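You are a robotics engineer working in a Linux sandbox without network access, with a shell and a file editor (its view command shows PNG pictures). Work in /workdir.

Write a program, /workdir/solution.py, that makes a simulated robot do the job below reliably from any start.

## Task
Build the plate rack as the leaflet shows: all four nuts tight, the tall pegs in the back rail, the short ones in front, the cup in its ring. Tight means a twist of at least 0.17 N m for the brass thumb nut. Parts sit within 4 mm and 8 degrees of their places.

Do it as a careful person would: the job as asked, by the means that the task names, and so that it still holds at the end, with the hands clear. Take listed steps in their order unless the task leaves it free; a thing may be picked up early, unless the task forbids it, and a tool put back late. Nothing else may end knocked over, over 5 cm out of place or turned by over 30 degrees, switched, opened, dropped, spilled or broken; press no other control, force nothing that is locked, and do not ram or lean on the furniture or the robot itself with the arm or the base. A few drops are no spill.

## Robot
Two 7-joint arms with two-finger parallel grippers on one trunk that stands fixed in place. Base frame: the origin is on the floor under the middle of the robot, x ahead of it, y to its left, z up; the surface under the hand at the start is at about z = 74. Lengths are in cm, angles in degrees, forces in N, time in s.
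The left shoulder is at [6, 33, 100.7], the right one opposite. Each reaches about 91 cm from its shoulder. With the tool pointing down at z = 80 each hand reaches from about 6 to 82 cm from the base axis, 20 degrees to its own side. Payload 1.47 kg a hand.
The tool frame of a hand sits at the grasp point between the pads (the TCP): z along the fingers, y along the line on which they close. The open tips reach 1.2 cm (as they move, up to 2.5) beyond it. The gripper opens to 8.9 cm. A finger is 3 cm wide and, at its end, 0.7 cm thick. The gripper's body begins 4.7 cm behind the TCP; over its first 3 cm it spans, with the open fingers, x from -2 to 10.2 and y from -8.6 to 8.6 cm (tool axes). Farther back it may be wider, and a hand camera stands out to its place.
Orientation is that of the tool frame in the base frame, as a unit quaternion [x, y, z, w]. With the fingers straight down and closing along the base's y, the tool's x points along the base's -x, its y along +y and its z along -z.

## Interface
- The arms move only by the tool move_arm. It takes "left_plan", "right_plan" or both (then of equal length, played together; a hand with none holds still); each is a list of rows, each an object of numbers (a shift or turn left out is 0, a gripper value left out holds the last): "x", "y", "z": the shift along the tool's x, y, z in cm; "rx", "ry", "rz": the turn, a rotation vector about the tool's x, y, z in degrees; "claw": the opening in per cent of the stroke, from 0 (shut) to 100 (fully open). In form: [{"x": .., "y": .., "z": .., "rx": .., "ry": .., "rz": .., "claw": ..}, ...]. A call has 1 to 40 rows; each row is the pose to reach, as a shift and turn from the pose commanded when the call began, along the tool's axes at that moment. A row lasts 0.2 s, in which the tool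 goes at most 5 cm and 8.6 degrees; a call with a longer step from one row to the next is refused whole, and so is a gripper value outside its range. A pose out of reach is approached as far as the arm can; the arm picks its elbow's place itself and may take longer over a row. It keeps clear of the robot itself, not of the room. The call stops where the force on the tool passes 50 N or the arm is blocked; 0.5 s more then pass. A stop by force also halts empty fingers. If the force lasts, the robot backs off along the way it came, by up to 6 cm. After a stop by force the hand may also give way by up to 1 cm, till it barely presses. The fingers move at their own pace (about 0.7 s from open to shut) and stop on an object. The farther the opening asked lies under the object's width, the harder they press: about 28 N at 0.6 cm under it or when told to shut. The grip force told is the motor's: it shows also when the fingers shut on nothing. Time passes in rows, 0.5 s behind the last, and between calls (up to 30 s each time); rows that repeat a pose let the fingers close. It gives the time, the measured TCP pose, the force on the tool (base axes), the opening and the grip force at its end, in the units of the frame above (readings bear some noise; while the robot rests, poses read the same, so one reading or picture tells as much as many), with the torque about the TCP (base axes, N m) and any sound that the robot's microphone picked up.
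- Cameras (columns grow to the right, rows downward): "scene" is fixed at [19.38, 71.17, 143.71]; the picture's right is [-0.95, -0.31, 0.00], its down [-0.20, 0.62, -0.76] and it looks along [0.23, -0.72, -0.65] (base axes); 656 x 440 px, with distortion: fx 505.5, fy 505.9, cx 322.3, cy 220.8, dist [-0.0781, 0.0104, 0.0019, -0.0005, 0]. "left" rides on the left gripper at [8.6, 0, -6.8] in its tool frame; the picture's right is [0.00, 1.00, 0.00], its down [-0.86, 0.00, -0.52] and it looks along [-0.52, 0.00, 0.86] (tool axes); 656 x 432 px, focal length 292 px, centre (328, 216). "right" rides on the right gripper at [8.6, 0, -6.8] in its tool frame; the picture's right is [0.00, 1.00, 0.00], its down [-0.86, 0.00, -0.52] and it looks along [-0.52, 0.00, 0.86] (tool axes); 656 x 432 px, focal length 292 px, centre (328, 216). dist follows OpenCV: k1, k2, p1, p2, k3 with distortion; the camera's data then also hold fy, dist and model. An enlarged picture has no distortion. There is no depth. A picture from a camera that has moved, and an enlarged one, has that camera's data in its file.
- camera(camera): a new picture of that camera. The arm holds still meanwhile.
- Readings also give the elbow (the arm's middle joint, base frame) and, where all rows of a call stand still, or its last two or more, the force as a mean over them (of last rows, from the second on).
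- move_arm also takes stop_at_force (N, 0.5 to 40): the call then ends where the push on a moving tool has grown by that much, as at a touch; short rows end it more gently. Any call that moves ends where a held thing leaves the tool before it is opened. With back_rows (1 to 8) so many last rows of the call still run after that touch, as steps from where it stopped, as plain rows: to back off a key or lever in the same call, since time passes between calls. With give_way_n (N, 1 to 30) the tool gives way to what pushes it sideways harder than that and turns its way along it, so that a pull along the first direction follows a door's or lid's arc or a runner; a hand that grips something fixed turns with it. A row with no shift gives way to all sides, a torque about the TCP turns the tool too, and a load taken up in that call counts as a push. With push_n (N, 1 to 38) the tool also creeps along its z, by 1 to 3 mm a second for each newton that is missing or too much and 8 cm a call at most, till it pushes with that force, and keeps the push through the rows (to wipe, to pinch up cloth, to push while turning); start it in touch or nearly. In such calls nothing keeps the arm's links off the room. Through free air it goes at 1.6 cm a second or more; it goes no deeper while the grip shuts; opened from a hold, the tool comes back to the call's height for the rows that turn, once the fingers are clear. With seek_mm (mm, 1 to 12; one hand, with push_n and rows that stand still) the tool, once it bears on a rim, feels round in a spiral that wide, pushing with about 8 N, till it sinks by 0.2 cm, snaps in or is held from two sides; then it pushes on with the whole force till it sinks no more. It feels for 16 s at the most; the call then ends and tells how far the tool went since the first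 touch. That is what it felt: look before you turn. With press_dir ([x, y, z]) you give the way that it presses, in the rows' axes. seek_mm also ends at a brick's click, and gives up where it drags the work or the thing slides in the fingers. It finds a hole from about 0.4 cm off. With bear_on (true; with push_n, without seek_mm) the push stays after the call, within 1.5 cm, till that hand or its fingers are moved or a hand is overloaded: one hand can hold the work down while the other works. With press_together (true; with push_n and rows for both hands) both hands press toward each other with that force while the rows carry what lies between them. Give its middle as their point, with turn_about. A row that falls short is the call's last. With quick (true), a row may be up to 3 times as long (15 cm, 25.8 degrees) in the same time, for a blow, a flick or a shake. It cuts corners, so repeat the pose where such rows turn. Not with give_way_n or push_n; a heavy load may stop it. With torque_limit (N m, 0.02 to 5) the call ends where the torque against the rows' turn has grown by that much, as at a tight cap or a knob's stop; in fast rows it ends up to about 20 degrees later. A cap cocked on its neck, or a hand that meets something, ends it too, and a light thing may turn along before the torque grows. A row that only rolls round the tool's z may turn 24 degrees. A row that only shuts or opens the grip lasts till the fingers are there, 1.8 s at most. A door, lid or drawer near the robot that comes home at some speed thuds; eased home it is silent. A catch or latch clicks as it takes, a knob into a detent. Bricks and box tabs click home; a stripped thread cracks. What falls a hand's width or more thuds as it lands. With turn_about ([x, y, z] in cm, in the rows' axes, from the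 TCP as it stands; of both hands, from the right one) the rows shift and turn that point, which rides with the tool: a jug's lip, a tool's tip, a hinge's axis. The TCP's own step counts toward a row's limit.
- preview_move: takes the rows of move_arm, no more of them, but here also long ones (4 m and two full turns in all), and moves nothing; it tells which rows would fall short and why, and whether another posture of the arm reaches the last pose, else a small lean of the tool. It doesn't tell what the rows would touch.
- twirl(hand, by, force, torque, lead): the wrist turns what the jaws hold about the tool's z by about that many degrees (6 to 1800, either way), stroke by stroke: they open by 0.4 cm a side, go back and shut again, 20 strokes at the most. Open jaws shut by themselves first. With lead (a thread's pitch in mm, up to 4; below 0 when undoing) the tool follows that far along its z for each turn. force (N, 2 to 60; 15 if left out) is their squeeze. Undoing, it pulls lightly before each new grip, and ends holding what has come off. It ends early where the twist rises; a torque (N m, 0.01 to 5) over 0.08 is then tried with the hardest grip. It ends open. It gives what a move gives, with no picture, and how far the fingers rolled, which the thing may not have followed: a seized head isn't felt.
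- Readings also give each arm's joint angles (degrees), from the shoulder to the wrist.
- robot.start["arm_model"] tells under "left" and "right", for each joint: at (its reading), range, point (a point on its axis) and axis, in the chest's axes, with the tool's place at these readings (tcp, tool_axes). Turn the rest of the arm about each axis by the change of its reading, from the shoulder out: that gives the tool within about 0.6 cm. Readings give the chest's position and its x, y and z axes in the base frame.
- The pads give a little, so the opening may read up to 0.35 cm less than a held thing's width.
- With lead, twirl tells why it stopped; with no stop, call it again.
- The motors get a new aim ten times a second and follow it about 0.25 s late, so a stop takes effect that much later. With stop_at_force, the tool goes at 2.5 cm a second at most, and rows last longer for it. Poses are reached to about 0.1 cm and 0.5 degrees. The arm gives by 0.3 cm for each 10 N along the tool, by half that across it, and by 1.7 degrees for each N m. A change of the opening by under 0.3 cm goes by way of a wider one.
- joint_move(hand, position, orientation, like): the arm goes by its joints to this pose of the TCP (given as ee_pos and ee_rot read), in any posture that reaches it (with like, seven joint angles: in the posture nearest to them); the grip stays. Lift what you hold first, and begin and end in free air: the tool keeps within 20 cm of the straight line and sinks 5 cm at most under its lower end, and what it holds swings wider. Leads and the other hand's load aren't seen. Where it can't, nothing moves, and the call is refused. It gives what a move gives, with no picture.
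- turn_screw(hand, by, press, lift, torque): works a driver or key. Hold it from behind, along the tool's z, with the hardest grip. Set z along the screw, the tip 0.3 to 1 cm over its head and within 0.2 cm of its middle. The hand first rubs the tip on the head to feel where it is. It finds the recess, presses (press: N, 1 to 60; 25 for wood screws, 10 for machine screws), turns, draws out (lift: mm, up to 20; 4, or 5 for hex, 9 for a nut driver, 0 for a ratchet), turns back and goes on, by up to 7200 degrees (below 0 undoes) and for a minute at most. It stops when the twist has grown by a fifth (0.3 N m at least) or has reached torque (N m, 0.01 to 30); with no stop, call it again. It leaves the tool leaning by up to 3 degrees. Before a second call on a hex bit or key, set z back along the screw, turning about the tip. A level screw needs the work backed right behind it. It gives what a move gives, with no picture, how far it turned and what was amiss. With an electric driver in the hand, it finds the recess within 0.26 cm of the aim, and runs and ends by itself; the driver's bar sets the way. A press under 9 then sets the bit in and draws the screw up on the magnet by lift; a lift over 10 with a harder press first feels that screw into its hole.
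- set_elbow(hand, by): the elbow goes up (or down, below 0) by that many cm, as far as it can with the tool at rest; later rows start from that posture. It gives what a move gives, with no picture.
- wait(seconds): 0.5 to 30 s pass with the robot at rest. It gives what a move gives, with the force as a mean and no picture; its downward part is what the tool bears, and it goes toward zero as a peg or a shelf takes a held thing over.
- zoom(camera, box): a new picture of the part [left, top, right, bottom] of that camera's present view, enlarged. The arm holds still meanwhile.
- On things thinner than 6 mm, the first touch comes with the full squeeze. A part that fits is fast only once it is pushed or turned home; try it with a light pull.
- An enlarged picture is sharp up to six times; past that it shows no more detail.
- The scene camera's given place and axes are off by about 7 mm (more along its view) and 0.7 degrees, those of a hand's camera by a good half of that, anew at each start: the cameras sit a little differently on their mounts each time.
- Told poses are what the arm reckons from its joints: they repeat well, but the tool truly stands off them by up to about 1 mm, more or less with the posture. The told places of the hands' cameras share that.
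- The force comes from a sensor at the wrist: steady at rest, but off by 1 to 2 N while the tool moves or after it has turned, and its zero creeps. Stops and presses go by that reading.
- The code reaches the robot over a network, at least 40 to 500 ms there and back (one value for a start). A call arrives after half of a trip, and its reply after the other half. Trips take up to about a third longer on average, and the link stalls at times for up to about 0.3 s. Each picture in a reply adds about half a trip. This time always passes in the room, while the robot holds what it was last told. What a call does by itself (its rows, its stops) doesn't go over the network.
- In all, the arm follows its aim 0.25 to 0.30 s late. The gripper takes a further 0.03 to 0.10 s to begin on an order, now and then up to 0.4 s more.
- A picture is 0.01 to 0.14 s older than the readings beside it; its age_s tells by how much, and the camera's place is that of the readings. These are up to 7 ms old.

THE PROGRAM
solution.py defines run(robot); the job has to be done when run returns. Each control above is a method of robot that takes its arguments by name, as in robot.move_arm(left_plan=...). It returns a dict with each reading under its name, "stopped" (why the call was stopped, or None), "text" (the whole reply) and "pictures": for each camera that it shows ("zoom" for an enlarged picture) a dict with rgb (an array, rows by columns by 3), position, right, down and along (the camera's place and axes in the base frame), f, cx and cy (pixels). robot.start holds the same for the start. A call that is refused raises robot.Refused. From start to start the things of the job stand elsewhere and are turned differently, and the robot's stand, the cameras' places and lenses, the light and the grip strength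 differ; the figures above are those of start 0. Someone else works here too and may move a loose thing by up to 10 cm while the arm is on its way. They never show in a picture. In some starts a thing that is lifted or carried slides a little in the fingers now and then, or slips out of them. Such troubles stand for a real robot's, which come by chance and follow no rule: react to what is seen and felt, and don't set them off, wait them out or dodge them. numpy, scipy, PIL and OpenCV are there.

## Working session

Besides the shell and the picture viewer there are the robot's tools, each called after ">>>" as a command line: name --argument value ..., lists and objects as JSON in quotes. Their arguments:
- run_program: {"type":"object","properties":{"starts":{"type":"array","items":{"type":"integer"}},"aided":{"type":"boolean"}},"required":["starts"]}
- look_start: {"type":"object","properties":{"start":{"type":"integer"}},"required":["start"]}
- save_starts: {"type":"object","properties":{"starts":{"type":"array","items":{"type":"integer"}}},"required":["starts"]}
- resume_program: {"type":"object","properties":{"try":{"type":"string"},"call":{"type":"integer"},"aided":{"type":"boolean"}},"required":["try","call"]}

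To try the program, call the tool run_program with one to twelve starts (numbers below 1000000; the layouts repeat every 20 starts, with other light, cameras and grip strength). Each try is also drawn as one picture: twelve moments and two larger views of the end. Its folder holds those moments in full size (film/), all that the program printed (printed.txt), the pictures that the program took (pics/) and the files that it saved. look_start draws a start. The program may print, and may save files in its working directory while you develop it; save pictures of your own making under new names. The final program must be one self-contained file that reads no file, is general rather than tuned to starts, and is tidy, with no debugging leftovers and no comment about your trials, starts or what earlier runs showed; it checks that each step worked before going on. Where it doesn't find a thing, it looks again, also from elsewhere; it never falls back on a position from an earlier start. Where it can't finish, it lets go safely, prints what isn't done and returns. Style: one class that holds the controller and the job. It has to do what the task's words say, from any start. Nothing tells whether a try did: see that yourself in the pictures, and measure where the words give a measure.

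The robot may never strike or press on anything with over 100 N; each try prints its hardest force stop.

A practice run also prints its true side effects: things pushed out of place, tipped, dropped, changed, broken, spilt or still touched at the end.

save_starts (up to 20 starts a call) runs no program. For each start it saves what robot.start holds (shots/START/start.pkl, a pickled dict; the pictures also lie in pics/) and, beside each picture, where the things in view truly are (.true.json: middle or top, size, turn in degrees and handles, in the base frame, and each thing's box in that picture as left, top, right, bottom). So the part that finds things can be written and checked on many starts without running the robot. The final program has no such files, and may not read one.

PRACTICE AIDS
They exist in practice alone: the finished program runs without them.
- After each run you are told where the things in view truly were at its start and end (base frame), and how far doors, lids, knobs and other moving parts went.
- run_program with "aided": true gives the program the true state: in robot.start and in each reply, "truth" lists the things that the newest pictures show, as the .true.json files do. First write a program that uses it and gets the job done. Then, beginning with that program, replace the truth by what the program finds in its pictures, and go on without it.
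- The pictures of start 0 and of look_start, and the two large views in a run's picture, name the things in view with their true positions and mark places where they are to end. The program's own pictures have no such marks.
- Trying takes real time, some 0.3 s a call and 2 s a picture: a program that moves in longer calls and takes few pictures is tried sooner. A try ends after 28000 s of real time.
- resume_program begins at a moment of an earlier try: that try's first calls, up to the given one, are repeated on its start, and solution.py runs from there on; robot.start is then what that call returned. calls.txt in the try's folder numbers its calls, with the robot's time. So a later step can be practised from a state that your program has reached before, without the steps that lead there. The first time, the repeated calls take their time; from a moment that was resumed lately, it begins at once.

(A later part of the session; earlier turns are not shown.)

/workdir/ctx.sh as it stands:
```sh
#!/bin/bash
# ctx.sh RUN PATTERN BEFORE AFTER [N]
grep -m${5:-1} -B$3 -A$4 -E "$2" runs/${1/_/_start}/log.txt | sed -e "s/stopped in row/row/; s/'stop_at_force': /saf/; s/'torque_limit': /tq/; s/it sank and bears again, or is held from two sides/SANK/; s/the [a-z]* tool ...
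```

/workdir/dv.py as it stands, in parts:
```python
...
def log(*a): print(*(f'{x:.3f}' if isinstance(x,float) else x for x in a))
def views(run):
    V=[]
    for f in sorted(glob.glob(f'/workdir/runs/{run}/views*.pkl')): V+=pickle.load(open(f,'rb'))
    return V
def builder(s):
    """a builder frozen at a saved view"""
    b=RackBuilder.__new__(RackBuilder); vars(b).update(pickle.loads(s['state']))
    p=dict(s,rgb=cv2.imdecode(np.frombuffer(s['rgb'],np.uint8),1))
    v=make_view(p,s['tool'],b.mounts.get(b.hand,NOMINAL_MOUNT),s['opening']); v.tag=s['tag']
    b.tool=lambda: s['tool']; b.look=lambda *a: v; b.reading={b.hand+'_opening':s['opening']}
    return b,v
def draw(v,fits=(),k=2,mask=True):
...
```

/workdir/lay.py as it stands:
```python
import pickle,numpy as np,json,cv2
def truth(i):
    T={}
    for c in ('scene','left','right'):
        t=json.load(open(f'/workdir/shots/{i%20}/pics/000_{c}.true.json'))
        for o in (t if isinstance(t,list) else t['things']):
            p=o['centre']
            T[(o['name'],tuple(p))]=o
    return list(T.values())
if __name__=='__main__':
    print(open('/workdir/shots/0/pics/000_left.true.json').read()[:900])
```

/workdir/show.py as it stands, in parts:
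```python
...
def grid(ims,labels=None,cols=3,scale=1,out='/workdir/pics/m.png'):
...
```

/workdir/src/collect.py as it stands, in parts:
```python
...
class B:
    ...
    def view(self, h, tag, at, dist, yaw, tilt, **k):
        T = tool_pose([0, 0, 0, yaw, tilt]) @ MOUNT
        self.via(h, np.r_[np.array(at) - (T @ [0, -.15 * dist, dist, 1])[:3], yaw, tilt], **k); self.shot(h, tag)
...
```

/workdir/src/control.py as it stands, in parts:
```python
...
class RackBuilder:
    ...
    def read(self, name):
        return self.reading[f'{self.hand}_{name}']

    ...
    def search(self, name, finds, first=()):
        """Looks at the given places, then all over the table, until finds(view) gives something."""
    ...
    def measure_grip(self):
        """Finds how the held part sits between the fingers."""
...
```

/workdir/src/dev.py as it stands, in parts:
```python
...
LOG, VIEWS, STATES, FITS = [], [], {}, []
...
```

>>> run_program --starts '[41,42,44,46,47,51,54,55,56,57]' --aided true

```text
start 41: the program ran to its end; ended at 455 s after 198 calls; force stops 0; side effects: pr peg6 is still touched; picture: runs/014_start41/film.png
truly, at the start (base frame, cm): blue drip board middle [47.3, 24.9, 76.8], turned -91.0 degrees; notched bearer middle [33.6, 54.4, 75.0], turned -60.0 degrees; peg rail middle [27.2, 23.2, 75.0], turned -82.0 degrees; notched bearer middle [59.1, 53.8, 75.0], turned -96.0 degrees; peg rail middle [36.2, 35.4, 75.0], turned -89.0 degrees; short peg middle [59.7, -6.0, 77.9], turned -104.0 degrees; short peg middle [56.2, -5.1, 77.9], turned -104.0 degrees; short peg middle [52.7, -4.2, 77.9], turned -104.0 degrees; short peg middle [49.2, -3.4, 77.9], turned -104.0 degrees; short peg middle [45.7, -2.5, 77.9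], turned -104.0 degrees; tall peg middle [58.3, -11.4, 80.1], turned -104.0 degrees; tall peg middle [54.8, -10.5, 80.1], turned -104.0 degrees; tall peg middle [51.3, -9.7, 80.1], turned -104.0 degrees; tall peg middle [47.8, -8.8, 80.1], turned -104.0 degrees; tall peg middle [44.3, -7.9, 80.1], turned -104.0 degrees; cutlery cup middle [28.4, 41.8, 78.5], turned 104.0 degrees
truly, at the end (base frame, cm): blue drip board middle [47.3, 24.9, 76.8], turned -91.0 degrees; notched bearer middle [47.1, 17.7, 76.2], turned -91.0 degrees; peg rail middle [51.5, 28.8, 77.4], turned -91.0 degrees; notched bearer middle [47.6, 40.1, 76.2], turned -91.0 degrees; peg rail middle [43.1, 29.0, 77.4], turned -91.0 degrees; short peg middle [52.7, -4.2, 77.9], turned -104.0 degrees; short peg middle [49.2, -3.4, 77.9], turned -104.0 degrees; short peg middle [45.7, -2.6, 77.9], turned -104.0 degrees; tall peg middle [58.4, -11.4, 80.1], turned -103.0 degrees; tall peg middle [47.2, 25.5, 87.5], turned -159.0 degrees; tall peg middle [47.1, 26.4, 75.8], turned -170.0 degrees; tall peg middle [51.6, 32.1, 82.5], turned -171.0 degrees; tall peg middle [51.7, 35.5, 82.5], turned 179.0 degrees; cutlery cup middle [28.4, 41.8, 78.5], turned 104.0 degrees; brass thumb nut middle [44.1, 30.0, 79.1], turned -45.0 degrees; brass thumb nut middle [45.5, 21.3, 75.9], turned 168.0 degrees
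Trying again: the tall peg does not sit in the fingers as it should.
Trying again: the tall peg does not sit in the fingers as it should.
Trying again: the tall peg does not sit in the fingers as it should.
Trying again: the tall peg does not sit in the fingers as it should.
Trying again: the tall peg does not sit in the fingers as it should.
Traceback (most recent call last):
  File "solution.py", line 1201, in run
    EXPERIMENT(b) if 'EXPERIMENT' in globals() else b.build()
    ~~~~~~~~~~^^^
  File "solution.py", line 1219, in EXPERIMENT
    b.persist(b.fit_part, seat); continue
    ~~~~~~~~~^^^^^^^^^^^^^^^^^^
  File "solution.py", line 1132, in persist
    raise RuntimeError('a step went wrong time and again')
RuntimeError: a step went wrong time and again

start 42: the program ran to its end; ended at 203 s after 97 calls; force stops 0; side effects: none; picture: runs/014_start42/film.png
truly, at the start (base frame, cm): blue drip board middle [60.6, 23.2, 76.8], turned -86.0 degrees; notched bearer middle [59.8, 51.2, 75.0], turned -79.0 degrees; peg rail middle [42.7, 24.4, 75.0], turned -83.0 degrees; notched bearer middle [43.5, 57.5, 75.0], turned -63.0 degrees; peg rail middle [48.3, 23.1, 75.0], turned -90.0 degrees; short peg middle [75.2, -2.7, 77.9], turned -90.0 degrees; short peg middle [71.6, -2.7, 77.9], turned -90.0 degrees; short peg middle [68.0, -2.7, 77.9], turned -90.0 degrees; short peg middle [64.4, -2.7, 77.9], turned -90.0 degrees; short peg middle [60.8, -2.7, 77.9], turned -90.0 degrees; tall peg middle [75.2, -8.3, 80.1], turned -90.0 degrees; tall peg middle [71.6, -8.3, 80.1], turned -90.0 degrees; tall peg middle [68.0, -8.3, 80.1], turned -90.0 degrees; tall peg middle [64.4, -8.3, 80.1], turned -90.0 degrees; tall peg middle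 [60.8, -8.3, 80.1], turned -90.0 degrees; cutlery cup middle [46.5, 46.3, 78.5], turned -103.0 degrees
truly, at the end (base frame, cm): blue drip board middle [60.2, 23.2, 76.8], turned -87.0 degrees; notched bearer middle [59.4, 38.3, 76.2], turned -87.0 degrees; peg rail middle [64.2, 27.3, 77.4], turned -87.0 degrees; notched bearer middle [60.5, 16.0, 76.2], turned -86.0 degrees; peg rail middle [58.3, 24.4, 78.2], turned -87.0 degrees; short peg middle [75.2, -2.7, 77.9], turned -90.0 degrees; short peg middle [71.6, -2.7, 77.9], turned -90.0 degrees; short peg middle [68.0, -2.7, 77.9], turned -90.0 degrees; short peg middle [64.4, -2.7, 77.9], turned -90.0 degrees; short peg middle [60.8, -2.7, 77.9], turned -90.0 degrees; tall peg middle [75.2, -8.3, 80.1], turned -90.0 degrees; tall peg middle [71.6, -8.3, 80.1], turned -90.0 degrees; tall peg middle [68.0, -8.3, 80.1], turned -90.0 degrees; tall peg middle [64.4, -8.3, 80.1], turned -90.0 degrees; tall peg middle [60.8, -8.3, 80.1], turned -90.0 degrees; cutlery cup middle [46.5, 46.3, 78.5], turned -103.0 degrees

start 44: the program ran to its end; ended at 154 s after 84 calls; force stops 0; side effects: none; picture: runs/014_start44/film.png
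truly, at the start (base frame, cm): blue drip board middle [50.0, 8.9, 76.8], turned -93.0 degrees; notched bearer middle [48.7, 31.5, 75.0], turned -86.0 degrees; peg rail middle [32.3, 13.4, 75.0], turned -97.0 degrees; notched bearer middle [49.4, 41.8, 75.0], turned -84.0 degrees; peg rail middle [38.1, 10.7, 75.0], turned -91.0 degrees; short peg middle [57.8, -21.6, 77.9], turned -119.0 degrees; short peg middle [54.6, -19.9, 77.9], turned -119.0 degrees; short peg middle [51.5, -18.2, 77.9], turned -119.0 degrees; short peg middle [48.3, -16.4, 77.9], turned -119.0 degrees; short peg middle [45.2, -14.7, 77.9], turned -119.0 degrees; tall peg middle [55.1, -26.5, 80.1], turned -119.0 degrees; tall peg middle [52.0, -24.8, 80.1], turned -119.0 degrees; tall peg middle [48.8, -23.1, 80.1], turned -119.0 degrees; tall peg middle [45.6, -21.4, 80.1], turned -119.0 degrees; tall peg middle [42.5, -19.6, 80.1], turned -119.0 degrees; cutlery cup middle [35.9, 39.8, 78.5], turned -112.0 degrees
truly, at the end (base frame, cm): blue drip board middle [50.0, 8.9, 76.8], turned -93.0 degrees; notched bearer middle [49.4, 11.5, 76.2], turned -90.0 degrees; peg rail middle [32.1, 12.4, 75.2], turned -104.0 degrees; notched bearer middle [50.0, 30.5, 75.0], turned -86.0 degrees; peg rail middle [43.6, 9.1, 78.0], turned -91.0 degrees; short peg middle [57.8, -21.6, 77.9], turned -119.0 degrees; short peg middle [54.6, -19.9, 77.9], turned -119.0 degrees; short peg middle [51.5, -18.2, 77.9], turned -119.0 degrees; short peg middle [48.3, -16.4, 77.9], turned -119.0 degrees; short peg middle [45.2, -14.7, 77.9], turned -119.0 degrees; tall peg middle [55.1, -26.5, 80.1], turned -119.0 degrees; tall peg middle [52.0, -24.8, 80.1], turned -119.0 degrees; tall peg middle [48.8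, -23.1, 80.1], turned -119.0 degrees; tall peg middle [45.6, -21.4, 80.1], turned -119.0 degrees; tall peg middle [42.5, -19.6, 80.1], turned -119.0 degrees; cutlery cup middle [35.9, 39.8, 78.5], turned -112.0 degrees

start 46: the program ran to its end; ended at 153 s after 76 calls; force stops 0; side effects: none; picture: runs/014_start46/film.png
truly, at the start (base frame, cm): blue drip board middle [51.4, 6.6, 76.8], turned -91.0 degrees; notched bearer middle [48.5, 27.7, 75.0], turned -92.0 degrees; peg rail middle [30.2, 16.4, 75.0], turned -91.0 degrees; notched bearer middle [56.0, 37.8, 75.0], turned 101.0 degrees; peg rail middle [38.3, 9.8, 75.0], turned -99.0 degrees; short peg middle [56.0, -17.6, 77.9], turned -74.0 degrees; short peg middle [52.5, -18.6, 77.9], turned -74.0 degrees; short peg middle [49.1, -19.6, 77.9], turned -74.0 degrees; short peg middle [45.6, -20.5, 77.9], turned -74.0 degrees; short peg middle [42.1, -21.5, 77.9], turned -74.0 degrees; tall peg middle [57.5, -23.0, 80.1], turned -74.0 degrees; tall peg middle [54.0, -24.0, 80.1], turned -74.0 degrees; tall peg middle [50.6, -25.0, 80.1], turned -74.0 degrees; tall peg middle [47.1, -25.9, 80.1], turned -74.0 degrees; tall peg middle [43.7, -26.9, 80.1], turned -74.0 degrees; cutlery cup middle [39.2, 36.6, 78.5], turned -98.0 degrees
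truly, at the end (base frame, cm): blue drip board middle [51.4, 6.6, 76.8], turned -91.0 degrees; notched bearer middle [50.7, 7.8, 76.2], turned -92.0 degrees; peg rail middle [42.4, 9.7, 76.1], turned -102.0 degrees; notched bearer middle [52.9, 23.7, 76.2], turned 93.0 degrees; peg rail middle [38.2, 9.8, 75.0], turned -99.0 degrees; short peg middle [56.0, -17.6, 77.9], turned -74.0 degrees; short peg middle [52.5, -18.6, 77.9], turned -74.0 degrees; short peg middle [49.1, -19.6, 77.9], turned -74.0 degrees; short peg middle [45.6, -20.5, 77.9], turned -74.0 degrees; short peg middle [42.1, -21.5, 77.9], turned -74.0 degrees; tall peg middle [57.5, -23.0, 80.1], turned -74.0 degrees; tall peg middle [54.0, -24.0, 80.1], turned -74.0 degrees; tall peg middle [50.6, -25.0, 80.1], turned -74.0 degrees; tall peg middle [47.1, -25.9, 80.1], turned -74.0 degrees; tall peg middle [43.7, -26.9, 80.1], turned -74.0 degrees; cutlery cup middle [39.2, 36.6, 78.5], turned -98.0 degrees

start 47: the program ran to its end; ended at 166 s after 95 calls; force stops 0; side effects: none; picture: runs/014_start47/film.png
truly, at the start (base frame, cm): blue drip board middle [47.9, 7.4, 76.8], turned -89.0 degrees; notched bearer middle [60.1, 37.0, 75.0], turned 113.0 degrees; peg rail middle [27.8, 9.4, 75.0], turned -88.0 degrees; notched bearer middle [43.3, 35.1, 75.0], turned -18.0 degrees; peg rail middle [35.0, 10.9, 75.0], turned -88.0 degrees; short peg middle [50.5, -18.1, 77.9], turned -96.0 degrees; short peg middle [46.9, -17.7, 77.9], turned -96.0 degrees; short peg middle [43.4, -17.3, 77.9], turned -96.0 degrees; short peg middle [39.8, -16.9, 77.9], turned -96.0 degrees; short peg middle [36.2, -16.5, 77.9], turned -96.0 degrees; tall peg middle [49.9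, -23.6, 80.1], turned -96.0 degrees; tall peg middle [46.3, -23.2, 80.1], turned -96.0 degrees; tall peg middle [42.7, -22.8, 80.1], turned -96.0 degrees; tall peg middle [39.2, -22.4, 80.1], turned -96.0 degrees; tall peg middle [35.6, -22.0, 80.1], turned -96.0 degrees; cutlery cup middle [29.6, 31.5, 78.5], turned 63.0 degrees
truly, at the end (base frame, cm): blue drip board middle [47.9, 7.4, 76.8], turned -89.0 degrees; notched bearer middle [58.4, 32.9, 75.0], turned 117.0 degrees; peg rail middle [46.6, 6.8, 77.6], turned -92.0 degrees; notched bearer middle [48.1, 0.2, 76.2], turned -89.0 degrees; peg rail middle [41.6, 8.8, 77.5], turned -89.0 degrees; short peg middle [50.5, -18.1, 77.9], turned -96.0 degrees; short peg middle [46.9, -17.7, 77.9], turned -96.0 degrees; short peg middle [43.4, -17.3, 77.9], turned -96.0 degrees; short peg middle [39.8, -16.9, 77.9], turned -96.0 degrees; short peg middle [36.2, -16.5, 77.9], turned -96.0 degrees; tall peg middle [49.9, -23.6, 80.1], turned -96.0 degrees; tall peg middle [46.3, -23.2, 80.1], turned -96.0 degrees; tall peg middle [42.7, -22.8, 80.1], turned -96.0 degrees; tall peg middle [39.2, -22.4, 80.1], turned -96.0 degrees; tall peg middle [35.6, -22.0, 80.1], turned -96.0 degrees; cutlery cup middle [29.6, 31.5, 78.5], turned 63.0 degrees

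start 51: the program ran to its end; ended at 165 s after 87 calls; force stops 0; side effects: none; picture: runs/014_start51/film.png
truly, at the start (base frame, cm): blue drip board middle [55.4, 11.5, 76.8], turned -88.0 degrees; notched bearer middle [53.1, 37.8, 75.0], turned -43.0 degrees; peg rail middle [35.3, 18.5, 75.0], turned -89.0 degrees; notched bearer middle [52.3, 47.5, 75.0], turned -96.0 degrees; peg rail middle [42.8, 16.8, 75.0], turned -85.0 degrees; short peg middle [60.6, -18.7, 77.9], turned -124.0 degrees; short peg middle [57.6, -16.7, 77.9], turned -124.0 degrees; short peg middle [54.6, -14.7, 77.9], turned -124.0 degrees; short peg middle [51.6, -12.7, 77.9], turned -124.0 degrees; short peg middle [48.6, -10.7, 77.9], turned -124.0 degrees; tall peg middle [57.5, -23.4, 80.1], turned -124.0 degrees; tall peg middle [54.5, -21.4, 80.1], turned -124.0 degrees; tall peg middle [51.5, -19.4, 80.1], turned -124.0 degrees; tall peg middle [48.5, -17.4, 80.1], turned -124.0 degrees; tall peg middle [45.5, -15.4, 80.1], turned -124.0 degrees; cutlery cup middle [38.2, 40.1, 78.5], turned 32.0 degrees
truly, at the end (base frame, cm): blue drip board middle [55.4, 11.5, 76.8], turned -88.0 degrees; notched bearer middle [55.6, 4.3, 76.2], turned -88.0 degrees; peg rail middle [59.5, 15.6, 77.4], turned -88.0 degrees; notched bearer middle [54.9, 26.7, 76.2], turned -88.0 degrees; peg rail middle [52.9, 13.0, 78.4], turned -85.0 degrees; short peg middle [60.6, -18.7, 77.9], turned -124.0 degrees; short peg middle [57.6, -16.7, 77.9], turned -124.0 degrees; short peg middle [54.6, -14.7, 77.9], turned -124.0 degrees; short peg middle [51.6, -12.7, 77.9], turned -124.0 degrees; short peg middle [48.6, -10.7, 77.9], turned -124.0 degrees; tall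 peg middle [57.5, -23.4, 80.1], turned -124.0 degrees; tall peg middle [54.5, -21.4, 80.1], turned -124.0 degrees; tall peg middle [51.5, -19.4, 80.1], turned -124.0 degrees; tall peg middle [48.5, -17.4, 80.1], turned -124.0 degrees; tall peg middle [45.5, -15.4, 80.1], turned -124.0 degrees; cutlery cup middle [38.2, 40.1, 78.5], turned 32.0 degrees

start 54: the program ran to its end; ended at 200 s after 101 calls; force stops 0; side effects: none; picture: runs/014_start54/film.png
truly, at the start (base frame, cm): blue drip board middle [46.3, 24.9, 76.8], turned -89.0 degrees; notched bearer middle [52.8, 52.3, 75.0], turned 77.0 degrees; peg rail middle [26.5, 24.2, 75.0], turned -97.0 degrees; notched bearer middle [35.3, 55.9, 75.0], turned 69.0 degrees; peg rail middle [33.7, 21.4, 75.0], turned -87.0 degrees; short peg middle [54.8, -0.6, 77.9], turned -64.0 degrees; short peg middle [51.5, -2.1, 77.9], turned -64.0 degrees; short peg middle [48.3, -3.7, 77.9], turned -64.0 degrees; short peg middle [45.1, -5.2, 77.9], turned -64.0 degrees; short peg middle [41.8, -6.8, 77.9], turned -64.0 degrees; tall peg middle [57.2, -5.6, 80.1], turned -64.0 degrees; tall peg middle [54.0, -7.2, 80.1], turned -64.0 degrees; tall peg middle [50.7, -8.7, 80.1], turned -64.0 degrees; tall peg middle [47.5, -10.3, 80.1], turned -64.0 degrees; tall peg middle [44.2, -11.8, 80.1], turned -64.0 degrees; cutlery cup middle [28.5, 47.5, 78.5], turned -88.0 degrees
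truly, at the end (base frame, cm): blue drip board middle [46.3, 24.9, 76.8], turned -89.0 degrees; notched bearer middle [46.0, 37.1, 76.2], turned 90.0 degrees; peg rail middle [36.0, 28.1, 75.0], turned -86.0 degrees; notched bearer middle [34.9, 54.2, 75.0], turned 62.0 degrees; peg rail middle [33.6, 21.4, 75.0], turned -87.0 degrees; short peg middle [54.8, -0.6, 77.9], turned -64.0 degrees; short peg middle [51.5, -2.1, 77.9], turned -64.0 degrees; short peg middle [48.3, -3.7, 77.9], turned -64.0 degrees; short peg middle [45.1, -5.2, 77.9], turned -64.0 degrees; short peg middle [41.8, -6.8, 77.9], turned -64.0 degrees; tall peg middle [57.2, -5.6, 80.1], turned -64.0 degrees; tall peg middle [54.0, -7.2, 80.1], turned -64.0 degrees; tall peg middle [50.7, -8.7, 80.1], turned -64.0 degrees; tall peg middle [47.5, -10.3, 80.1], turned -64.0 degrees; tall peg middle [44.2, -11.8, 80.1], turned -64.0 degrees; cutlery cup middle [28.5, 47.5, 78.5], turned -88.0 degrees

start 55: the program ran to its end; ended at 173 s after 81 calls; force stops 0; side effects: none; picture: runs/014_start55/film.png
truly, at the start (base frame, cm): blue drip board middle [57.8, 17.0, 76.8], turned -90.0 degrees; notched bearer middle [56.6, 41.7, 75.0], turned -98.0 degrees; peg rail middle [37.3, 18.6, 75.0], turned -88.0 degrees; notched bearer middle [57.0, 50.9, 75.0], turned 98.0 degrees; peg rail middle [46.4, 14.1, 75.0], turned -93.0 degrees; short peg middle [74.2, -9.9, 77.9], turned -100.0 degrees; short peg middle [70.6, -9.3, 77.9], turned -100.0 degrees; short peg middle [67.1, -8.6, 77.9], turned -100.0 degrees; short peg middle [63.5, -8.0, 77.9], turned -100.0 degrees; short peg middle [60.0, -7.3, 77.9], turned -100.0 degrees; tall peg middle [73.2, -15.4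, 80.1], turned -100.0 degrees; tall peg middle [69.6, -14.8, 80.1], turned -100.0 degrees; tall peg middle [66.1, -14.1, 80.1], turned -100.0 degrees; tall peg middle [62.5, -13.5, 80.1], turned -100.0 degrees; tall peg middle [59.0, -12.8, 80.1], turned -100.0 degrees; cutlery cup middle [42.8, 38.9, 78.5], turned -140.0 degrees
truly, at the end (base frame, cm): blue drip board middle [57.8, 17.0, 76.8], turned -90.0 degrees; notched bearer middle [56.6, 28.4, 76.4], turned -87.0 degrees; peg rail middle [37.3, 18.6, 75.0], turned -88.0 degrees; notched bearer middle [57.8, 9.9, 76.2], turned 90.0 degrees; peg rail middle [46.4, 14.1, 75.0], turned -93.0 degrees; short peg middle [74.2, -9.9, 77.9], turned -100.0 degrees; short peg middle [70.6, -9.3, 77.9], turned -100.0 degrees; short peg middle [67.1, -8.6, 77.9], turned -100.0 degrees; short peg middle [63.5, -8.0, 77.9], turned -100.0 degrees; short peg middle [60.0, -7.3, 77.9], turned -100.0 degrees; tall peg middle [73.2, -15.4, 80.1], turned -100.0 degrees; tall peg middle [69.6, -14.8, 80.1], turned -100.0 degrees; tall peg middle [66.1, -14.1, 80.1], turned -100.0 degrees; tall peg middle [62.5, -13.5, 80.1], turned -100.0 degrees; tall peg middle [59.0, -12.8, 80.1], turned -100.0 degrees; cutlery cup middle [42.8, 38.9, 78.5], turned -140.0 degrees
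Trying again: the bearer slipped out of the fingers.
 run
    EXPERIMENT(b) if 'EXPERIMENT' in globals() else b.build()
    ~~~~~~~~~~^^^
  File "solution.py", line 1219, in EXPERIMENT
    b.persist(b.fit_part, seat); continue
    ~~~~~~~~~^^^^^^^^^^^^^^^^^^
  File "solution.py", line 1127, in persist
    return step(*arguments)
  File "solution.py", line 1114, in fit_part
    self.pick(seat.kind, self.board @ seat.local)
    ~~~~~~~~~^^^^^^^^^^^^^^^^^^^^^^^^^^^^^^^^^^^^
  File "solution.py", line 952, in pick
    frame = self.next_part(kind)
  File "solution.py", line 928, in next_part
    self.search(kind, lambda view: self.take_stock(view, [kind]), [] if self.mislaid is None else [self.mislaid])
    ~~~~~~~~~~~^^^^^^^^^^^^^^^^^^^^^^^^^^^^^^^^^^^^^^^^^^^^^^^^^^^^^^^^^^^^^^^^^^^^^^^^^^^^^^^^^^^^^^^^^^^^^^^^^^
  File "solution.py", line 765, in search
    raise RuntimeError(f'no {name} is to be seen')
RuntimeError: no bearer is to be seen

start 56: the program ran to its end; ended at 156 s after 82 calls; force stops 0; side effects: none; picture: runs/014_start56/film.png
truly, at the start (base frame, cm): blue drip board middle [61.7, 16.9, 76.8], turned -92.0 degrees; notched bearer middle [62.2, 42.4, 75.0], turned -113.0 degrees; peg rail middle [39.7, 17.3, 75.0], turned -91.0 degrees; notched bearer middle [68.5, 49.8, 75.0], turned -88.0 degrees; peg rail middle [47.3, 21.4, 75.0], turned -78.0 degrees; short peg middle [66.9, -4.8, 77.9], turned -87.0 degrees; short peg middle [63.3, -5.0, 77.9], turned -87.0 degrees; short peg middle [59.7, -5.2, 77.9], turned -87.0 degrees; short peg middle [56.1, -5.3, 77.9], turned -87.0 degrees; short peg middle [52.6, -5.5, 77.9], turned -87.0 degrees; tall peg middle [67.2, -10.4, 80.1], turned -87.0 degrees; tall peg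 middle [63.6, -10.6, 80.1], turned -87.0 degrees; tall peg middle [60.0, -10.7, 80.1], turned -87.0 degrees; tall peg middle [56.4, -10.9, 80.1], turned -87.0 degrees; tall peg middle [52.8, -11.1, 80.1], turned -87.0 degrees; cutlery cup middle [45.9, 42.9, 78.5], turned -4.0 degrees
truly, at the end (base frame, cm): blue drip board middle [61.7, 16.9, 76.8], turned -92.0 degrees; notched bearer middle [61.5, 9.7, 76.2], turned -92.0 degrees; peg rail middle [62.7, 17.1, 77.5], turned -92.0 degrees; notched bearer middle [68.4, 49.4, 75.0], turned -103.0 degrees; peg rail middle [47.1, 21.5, 75.0], turned -80.0 degrees; short peg middle [66.9, -4.8, 77.9], turned -87.0 degrees; short peg middle [63.3, -5.0, 77.9], turned -87.0 degrees; short peg middle [59.7, -5.2, 77.9], turned -87.0 degrees; short peg middle [56.1, -5.3, 77.9], turned -87.0 degrees; short peg middle [52.6, -5.5, 77.9], turned -87.0 degrees; tall peg middle [67.2, -10.4, 80.1], turned -87.0 degrees; tall peg middle [63.6, -10.6, 80.1], turned -87.0 degrees; tall peg middle [60.0, -10.7, 80.1], turned -87.0 degrees; tall peg middle [56.4, -10.9, 80.1], turned -87.0 degrees; tall peg middle [52.8, -11.1, 80.1], turned -87.0 degrees; cutlery cup middle [45.9, 42.9, 78.5], turned -4.0 degrees

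start 57: the program ran to its end; ended at 740 s after 318 calls; force stops 0; side effects: none; picture: runs/014_start57/film.png
truly, at the start (base frame, cm): blue drip board middle [47.4, 21.8, 76.8], turned -92.0 degrees; notched bearer middle [48.7, 43.2, 75.0], turned -95.0 degrees; peg rail middle [28.9, 19.9, 75.0], turned -92.0 degrees; notched bearer middle [47.5, 53.9, 75.0], turned -92.0 degrees; peg rail middle [33.3, 18.1, 75.0], turned -90.0 degrees; short peg middle [53.3, -10.8, 77.9], turned -107.0 degrees; short peg middle [49.8, -9.7, 77.9], turned -107.0 degrees; short peg middle [46.4, -8.6, 77.9], turned -107.0 degrees; short peg middle [43.0, -7.5, 77.9], turned -107.0 degrees; short peg middle [39.5, -6.4, 77.9], turned -107.0 degrees; tall peg middle [51.6, -16.1, 80.1], turned -107.0 degrees; tall peg middle [48.1, -15.0, 80.1], turned -107.0 degrees; tall peg middle [44.7, -13.9, 80.1], turned -107.0 degrees; tall peg middle [41.3, -12.9, 80.1], turned -107.0 degrees; tall peg middle [37.8, -11.8, 80.1], turned -107.0 degrees; cutlery cup middle [33.0, 51.5, 78.5], turned -108.0 degrees
truly, at the end (base frame, cm): blue drip board middle [47.4, 21.8, 76.8], turned -92.0 degrees; notched bearer middle [47.2, 14.6, 76.2], turned -92.0 degrees; peg rail middle [51.8, 25.6, 77.4], turned -92.0 degrees; notched bearer middle [48.1, 37.0, 76.2], turned -92.0 degrees; peg rail middle [43.4, 26.0, 77.4], turned -92.0 degrees; short peg middle [50.4, 23.2, 75.8], turned 0.0 degrees; short peg middle [51.0, -9.3, 77.2], turned -96.0 degrees; short peg middle [46.2, -8.6, 77.9], turned -107.0 degrees; short peg middle [42.7, -7.5, 77.9], turned -102.0 degrees; short peg middle [43.7, 32.8, 80.3], turned 178.0 degrees; tall peg middle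 [51.5, 18.8, 82.5], turned -152.0 degrees; tall peg middle [51.7, 22.2, 82.5], turned 177.0 degrees; tall peg middle [51.8, 25.6, 82.5], turned 178.0 degrees; tall peg middle [52.0, 29.0, 82.5], turned 178.0 degrees; tall peg middle [33.1, 31.6, 74.6], turned 176.0 degrees; cutlery cup middle [32.6, 10.5, 76.8], turned 88.0 degrees
```

```bash
cd /workdir && cat > drops.py <<'E'
"""drops.py cols scale which run ... : the view(s) after each drop"""
from dv import *
import re
ims=[];L=[]
for run in sys.argv[4:]:
    run=run.replace('_','_start'); V=views(run); t=open(f'runs/{run}/log.txt').read().split('\n')
    for i,l in enumerate(t):
        if 'slipped out' in l:
            idx=[int(re.search(r' V(\d+)',m).group(1)) for m in t[i:i+14] if re.search(r' V\d+ view_from',m)]
            k=int(sys.argv[3])
            if len(idx)>k: ims.append(builder(V[idx[k]])[1].rgb); L.append(f'{run[-2:]}:{idx[k]} {l[12:22]}')
grid(ims,L,int(sys.argv[1]),float(sys.argv[2]))
E
python3 drops.py 5 .55 1 014_42 014_44 014_46 014_47 014_51 014_54 014_55 014_56; W=160 ./ctx.sh 014_55 slipped 7 0
```

```text
#30 t67.2 l mv 16 [56.67 41.71 83.33] [-7.8 0. 0.2] o3.33/0 J 20 -31 46 -28 ez 126
#31 V14 sight 1.4
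sight bearer [0.04 -0.01 0. 0. 0. -0.12] 0.993 1
#32 t69.5 l mv 5 [56.71 41.73 78.91] [-7.8 0. 0.2] o3.33/0 J 17 -28 41 -31 ez 125
#33 t71.9 l mv 8 {saf7} [56.69 41.73 76.87] [-7.8 0. 0.2] F [-0.1 0. 0.] M [0. -0.02 -0.01] o3.33/0 J 16 -27 38 -32 ez 124
#34 t73.3 l mv 2 [56.69 41.74 76.86] [-7.8 -0.1 0.2] o2.42/28 J 16 -27 38 -32 ez 124
#35 t76.4 l mv 15 [57.5 19.3 84.42] [-1.9 -0.1 0.1] o0.0/22 J 38 -25 49 4 ez 126 row 12: the held thing left the tool MEAS
TROUBLE the bearer slipped out of the fingers
```

View /workdir/pics/m.png

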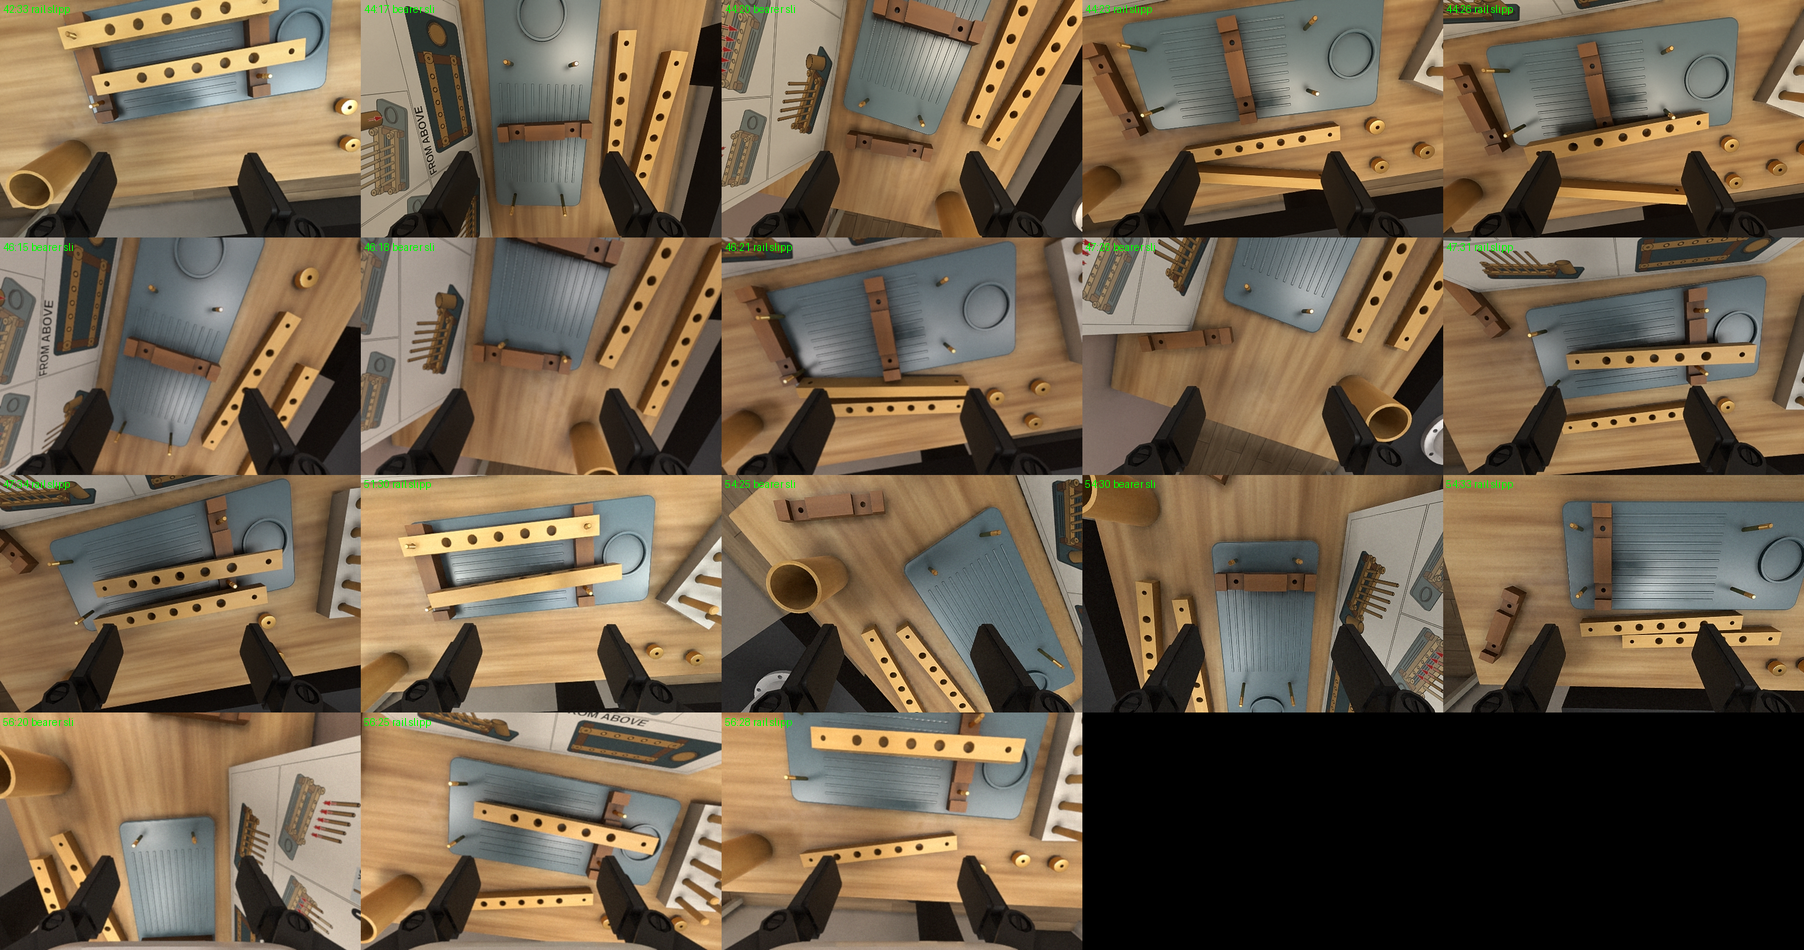

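```bash
cd /workdir && python3 drops.py 5 .58 1 014_41 014_57; grep -h DROP runs/014_start41/log.txt runs/014_start57/log.txt | tr '\n' ';'; W=160 ./ctx.sh 014_41 "does not sit" 9 0
```

```text
DROP nut 8 13;DROP nut 2 9;DROP nut 7 26;DROP nut 15 26;DROP tall peg 13 19;DROP nut 8 20;DROP nut 6 9;DROP nut 11 18;DROP nut 0 19;DROP tall peg 15 26;DROP short peg 2 24;DROP short peg 1 24;DROP short peg 6 24;DROP short peg 1 8;DROP cup 15 19;plan tall peg left 0.757 [54.97 -10.48 84.9 -13.57 8.] [51.4 25.48 87.25 -91.79 8.] 0
#184 t428.3 l mv 16 [55.04 -10.46 91.44] [-13.5 7.8 0.1] o2.04/0 J 29 19 60 38 ez 122
#185 V60 look_closely 1.8
#186 t430.8 l mv 4 [55.02 -10.42 89.12] [-13.5 7.8 0.1] o2.04/0 J 29 19 57 39 ez 121
#187 t434.4 l mv 13 {saf7} [54.97 -10.46 84.92] [-13.5 7.8 0.1] F [0.3 0. 0.] M [0. 0.05 0.] o2.04/0 J 29 18 52 40 ez 120
#188 t435.9 l mv 2 [54.97 -10.47 84.94] [-13.5 7.8 0.1] o1.2/28 J 29 18 52 40 ez 120
#189 t442.8 l mv 29 [47.19 25.57 92.15] [-91.8 8.3 0.] o1.2/28 J 36 -29 53 -88 ez 130
#190 V61 measure_grip 2
grip tall peg change [0.02 0.01 -0.02 0.14 -0.04 0.] 0.607 0.555
TROUBLE the tall peg does not sit in the fingers as it should
```

View /workdir/pics/m.png

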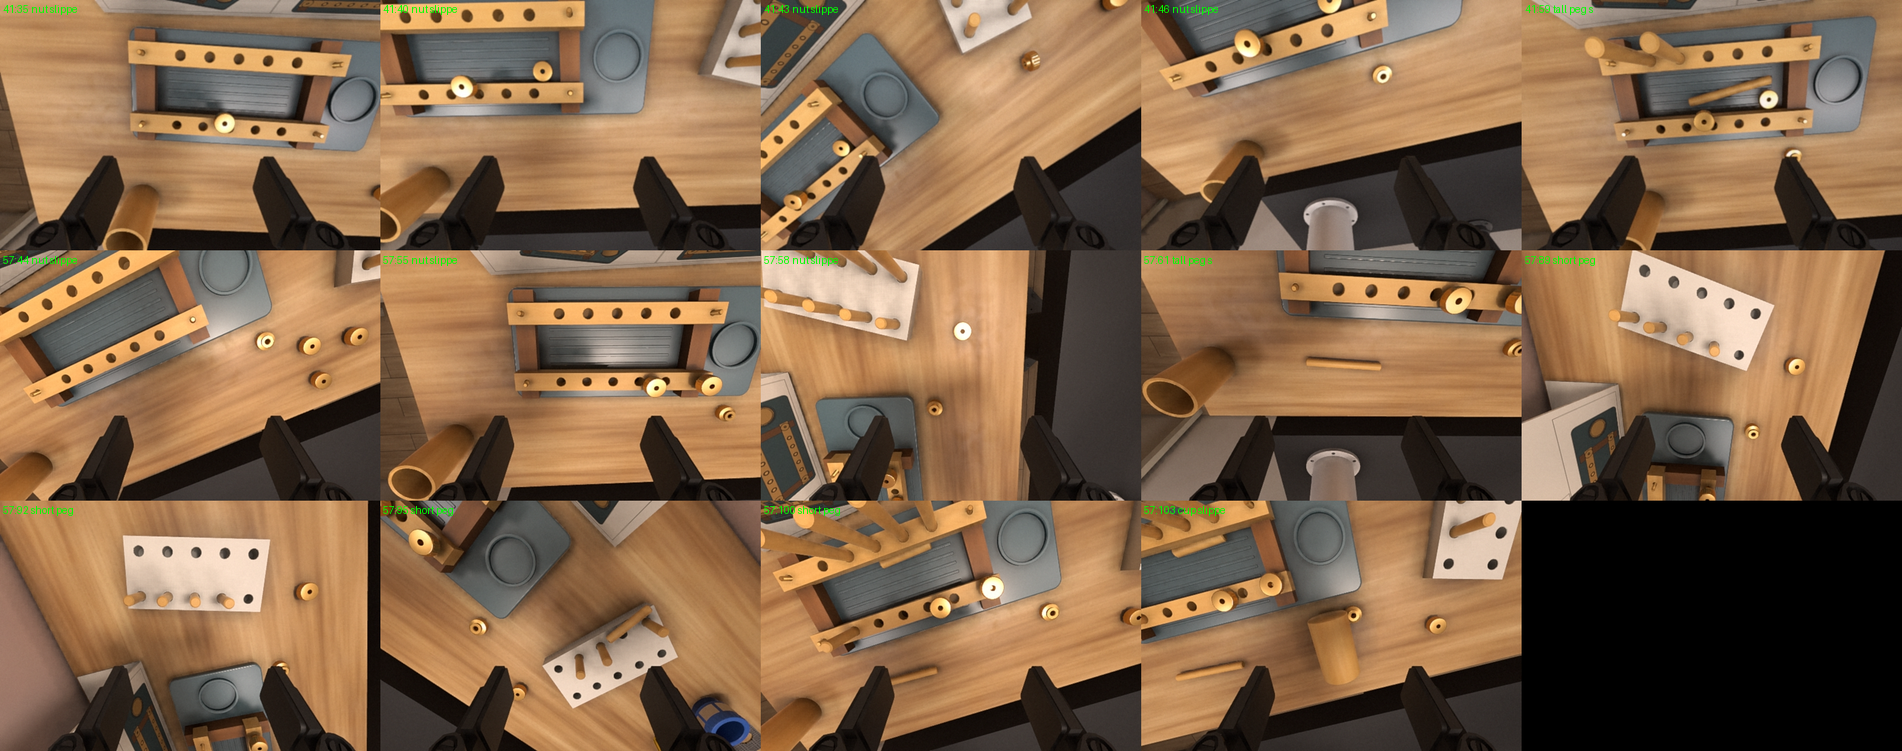

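```bash
cd /workdir && cat runs/013*/log.txt runs/014*/log.txt | grep "^grip" | awk '{print $2, $(NF-1)}' | sort -k1,1 -k2,2n | awk '{a[$1]=a[$1]" "$2} END{for(k in a) print k, substr(a[k],1,110)}'; cat > t3.py <<'E'
from dv import *
ims=[];L=[]
V=views('014_start41'); b,v=builder(V[61])
try: b.measure_grip()
except LookupError: pass
ims.append(draw(FITS[0][0],[FITS[0][2]],1)); L.append('61')
def crop(run,i,x,y,r=45):
    v=builder(views(run)[i])[1]; return cv2.resize(v.rgb[max(0,y-r*2//3):y+r*2//3,max(0,x-r):x+r],(656,432),interpolation=cv2.INTER_CUBIC).clip(0,255)
ims+= [crop('014_start41',43,465,105),crop('014_start57',55,597,282)];L+=['side','down']
grid(ims,L,3,.8)
E
python3 t3.py
```

```text
bearer  0.856 0.866 0.882 0.884 0.884 0.903 0.91 0.917 0.918 0.918 0.918 0.918 0.926 0.927 0.935 0.937 0.938 0.938 0.
tall  0.574 0.574 0.574 0.607 0.607 0.903 0.908 0.909 0.922 0.931 0.933 0.934 0.948 0.948 0.95 0.95 0.95 0.951 0.95
nut  0.935 0.938 0.977 0.978 0.978 0.978 0.979 1 1 1 1 1 1 1 1 1 1 1 1 1 1 1 1 1 1 1 1 1 1 1
rail  0.92 0.925 0.93 0.935 0.935 0.944 0.944 0.966 0.972 0.972 0.973 0.973 0.979 0.979 0.979 0.979 0.98 0.986 0.98
short  0.878 0.891 0.898 0.898 0.917 0.917 0.918 0.933 0.936 0.938 0.938 0.938 0.938 0.939 0.957 0.957 0.957 0.958 0
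cup  0.95 0.975 0.976 0.976 1 1 1
grip tall peg change [ 0.02  0.01 -0.02  0.14 -0.04  0.  ] 0.607 0.555
```

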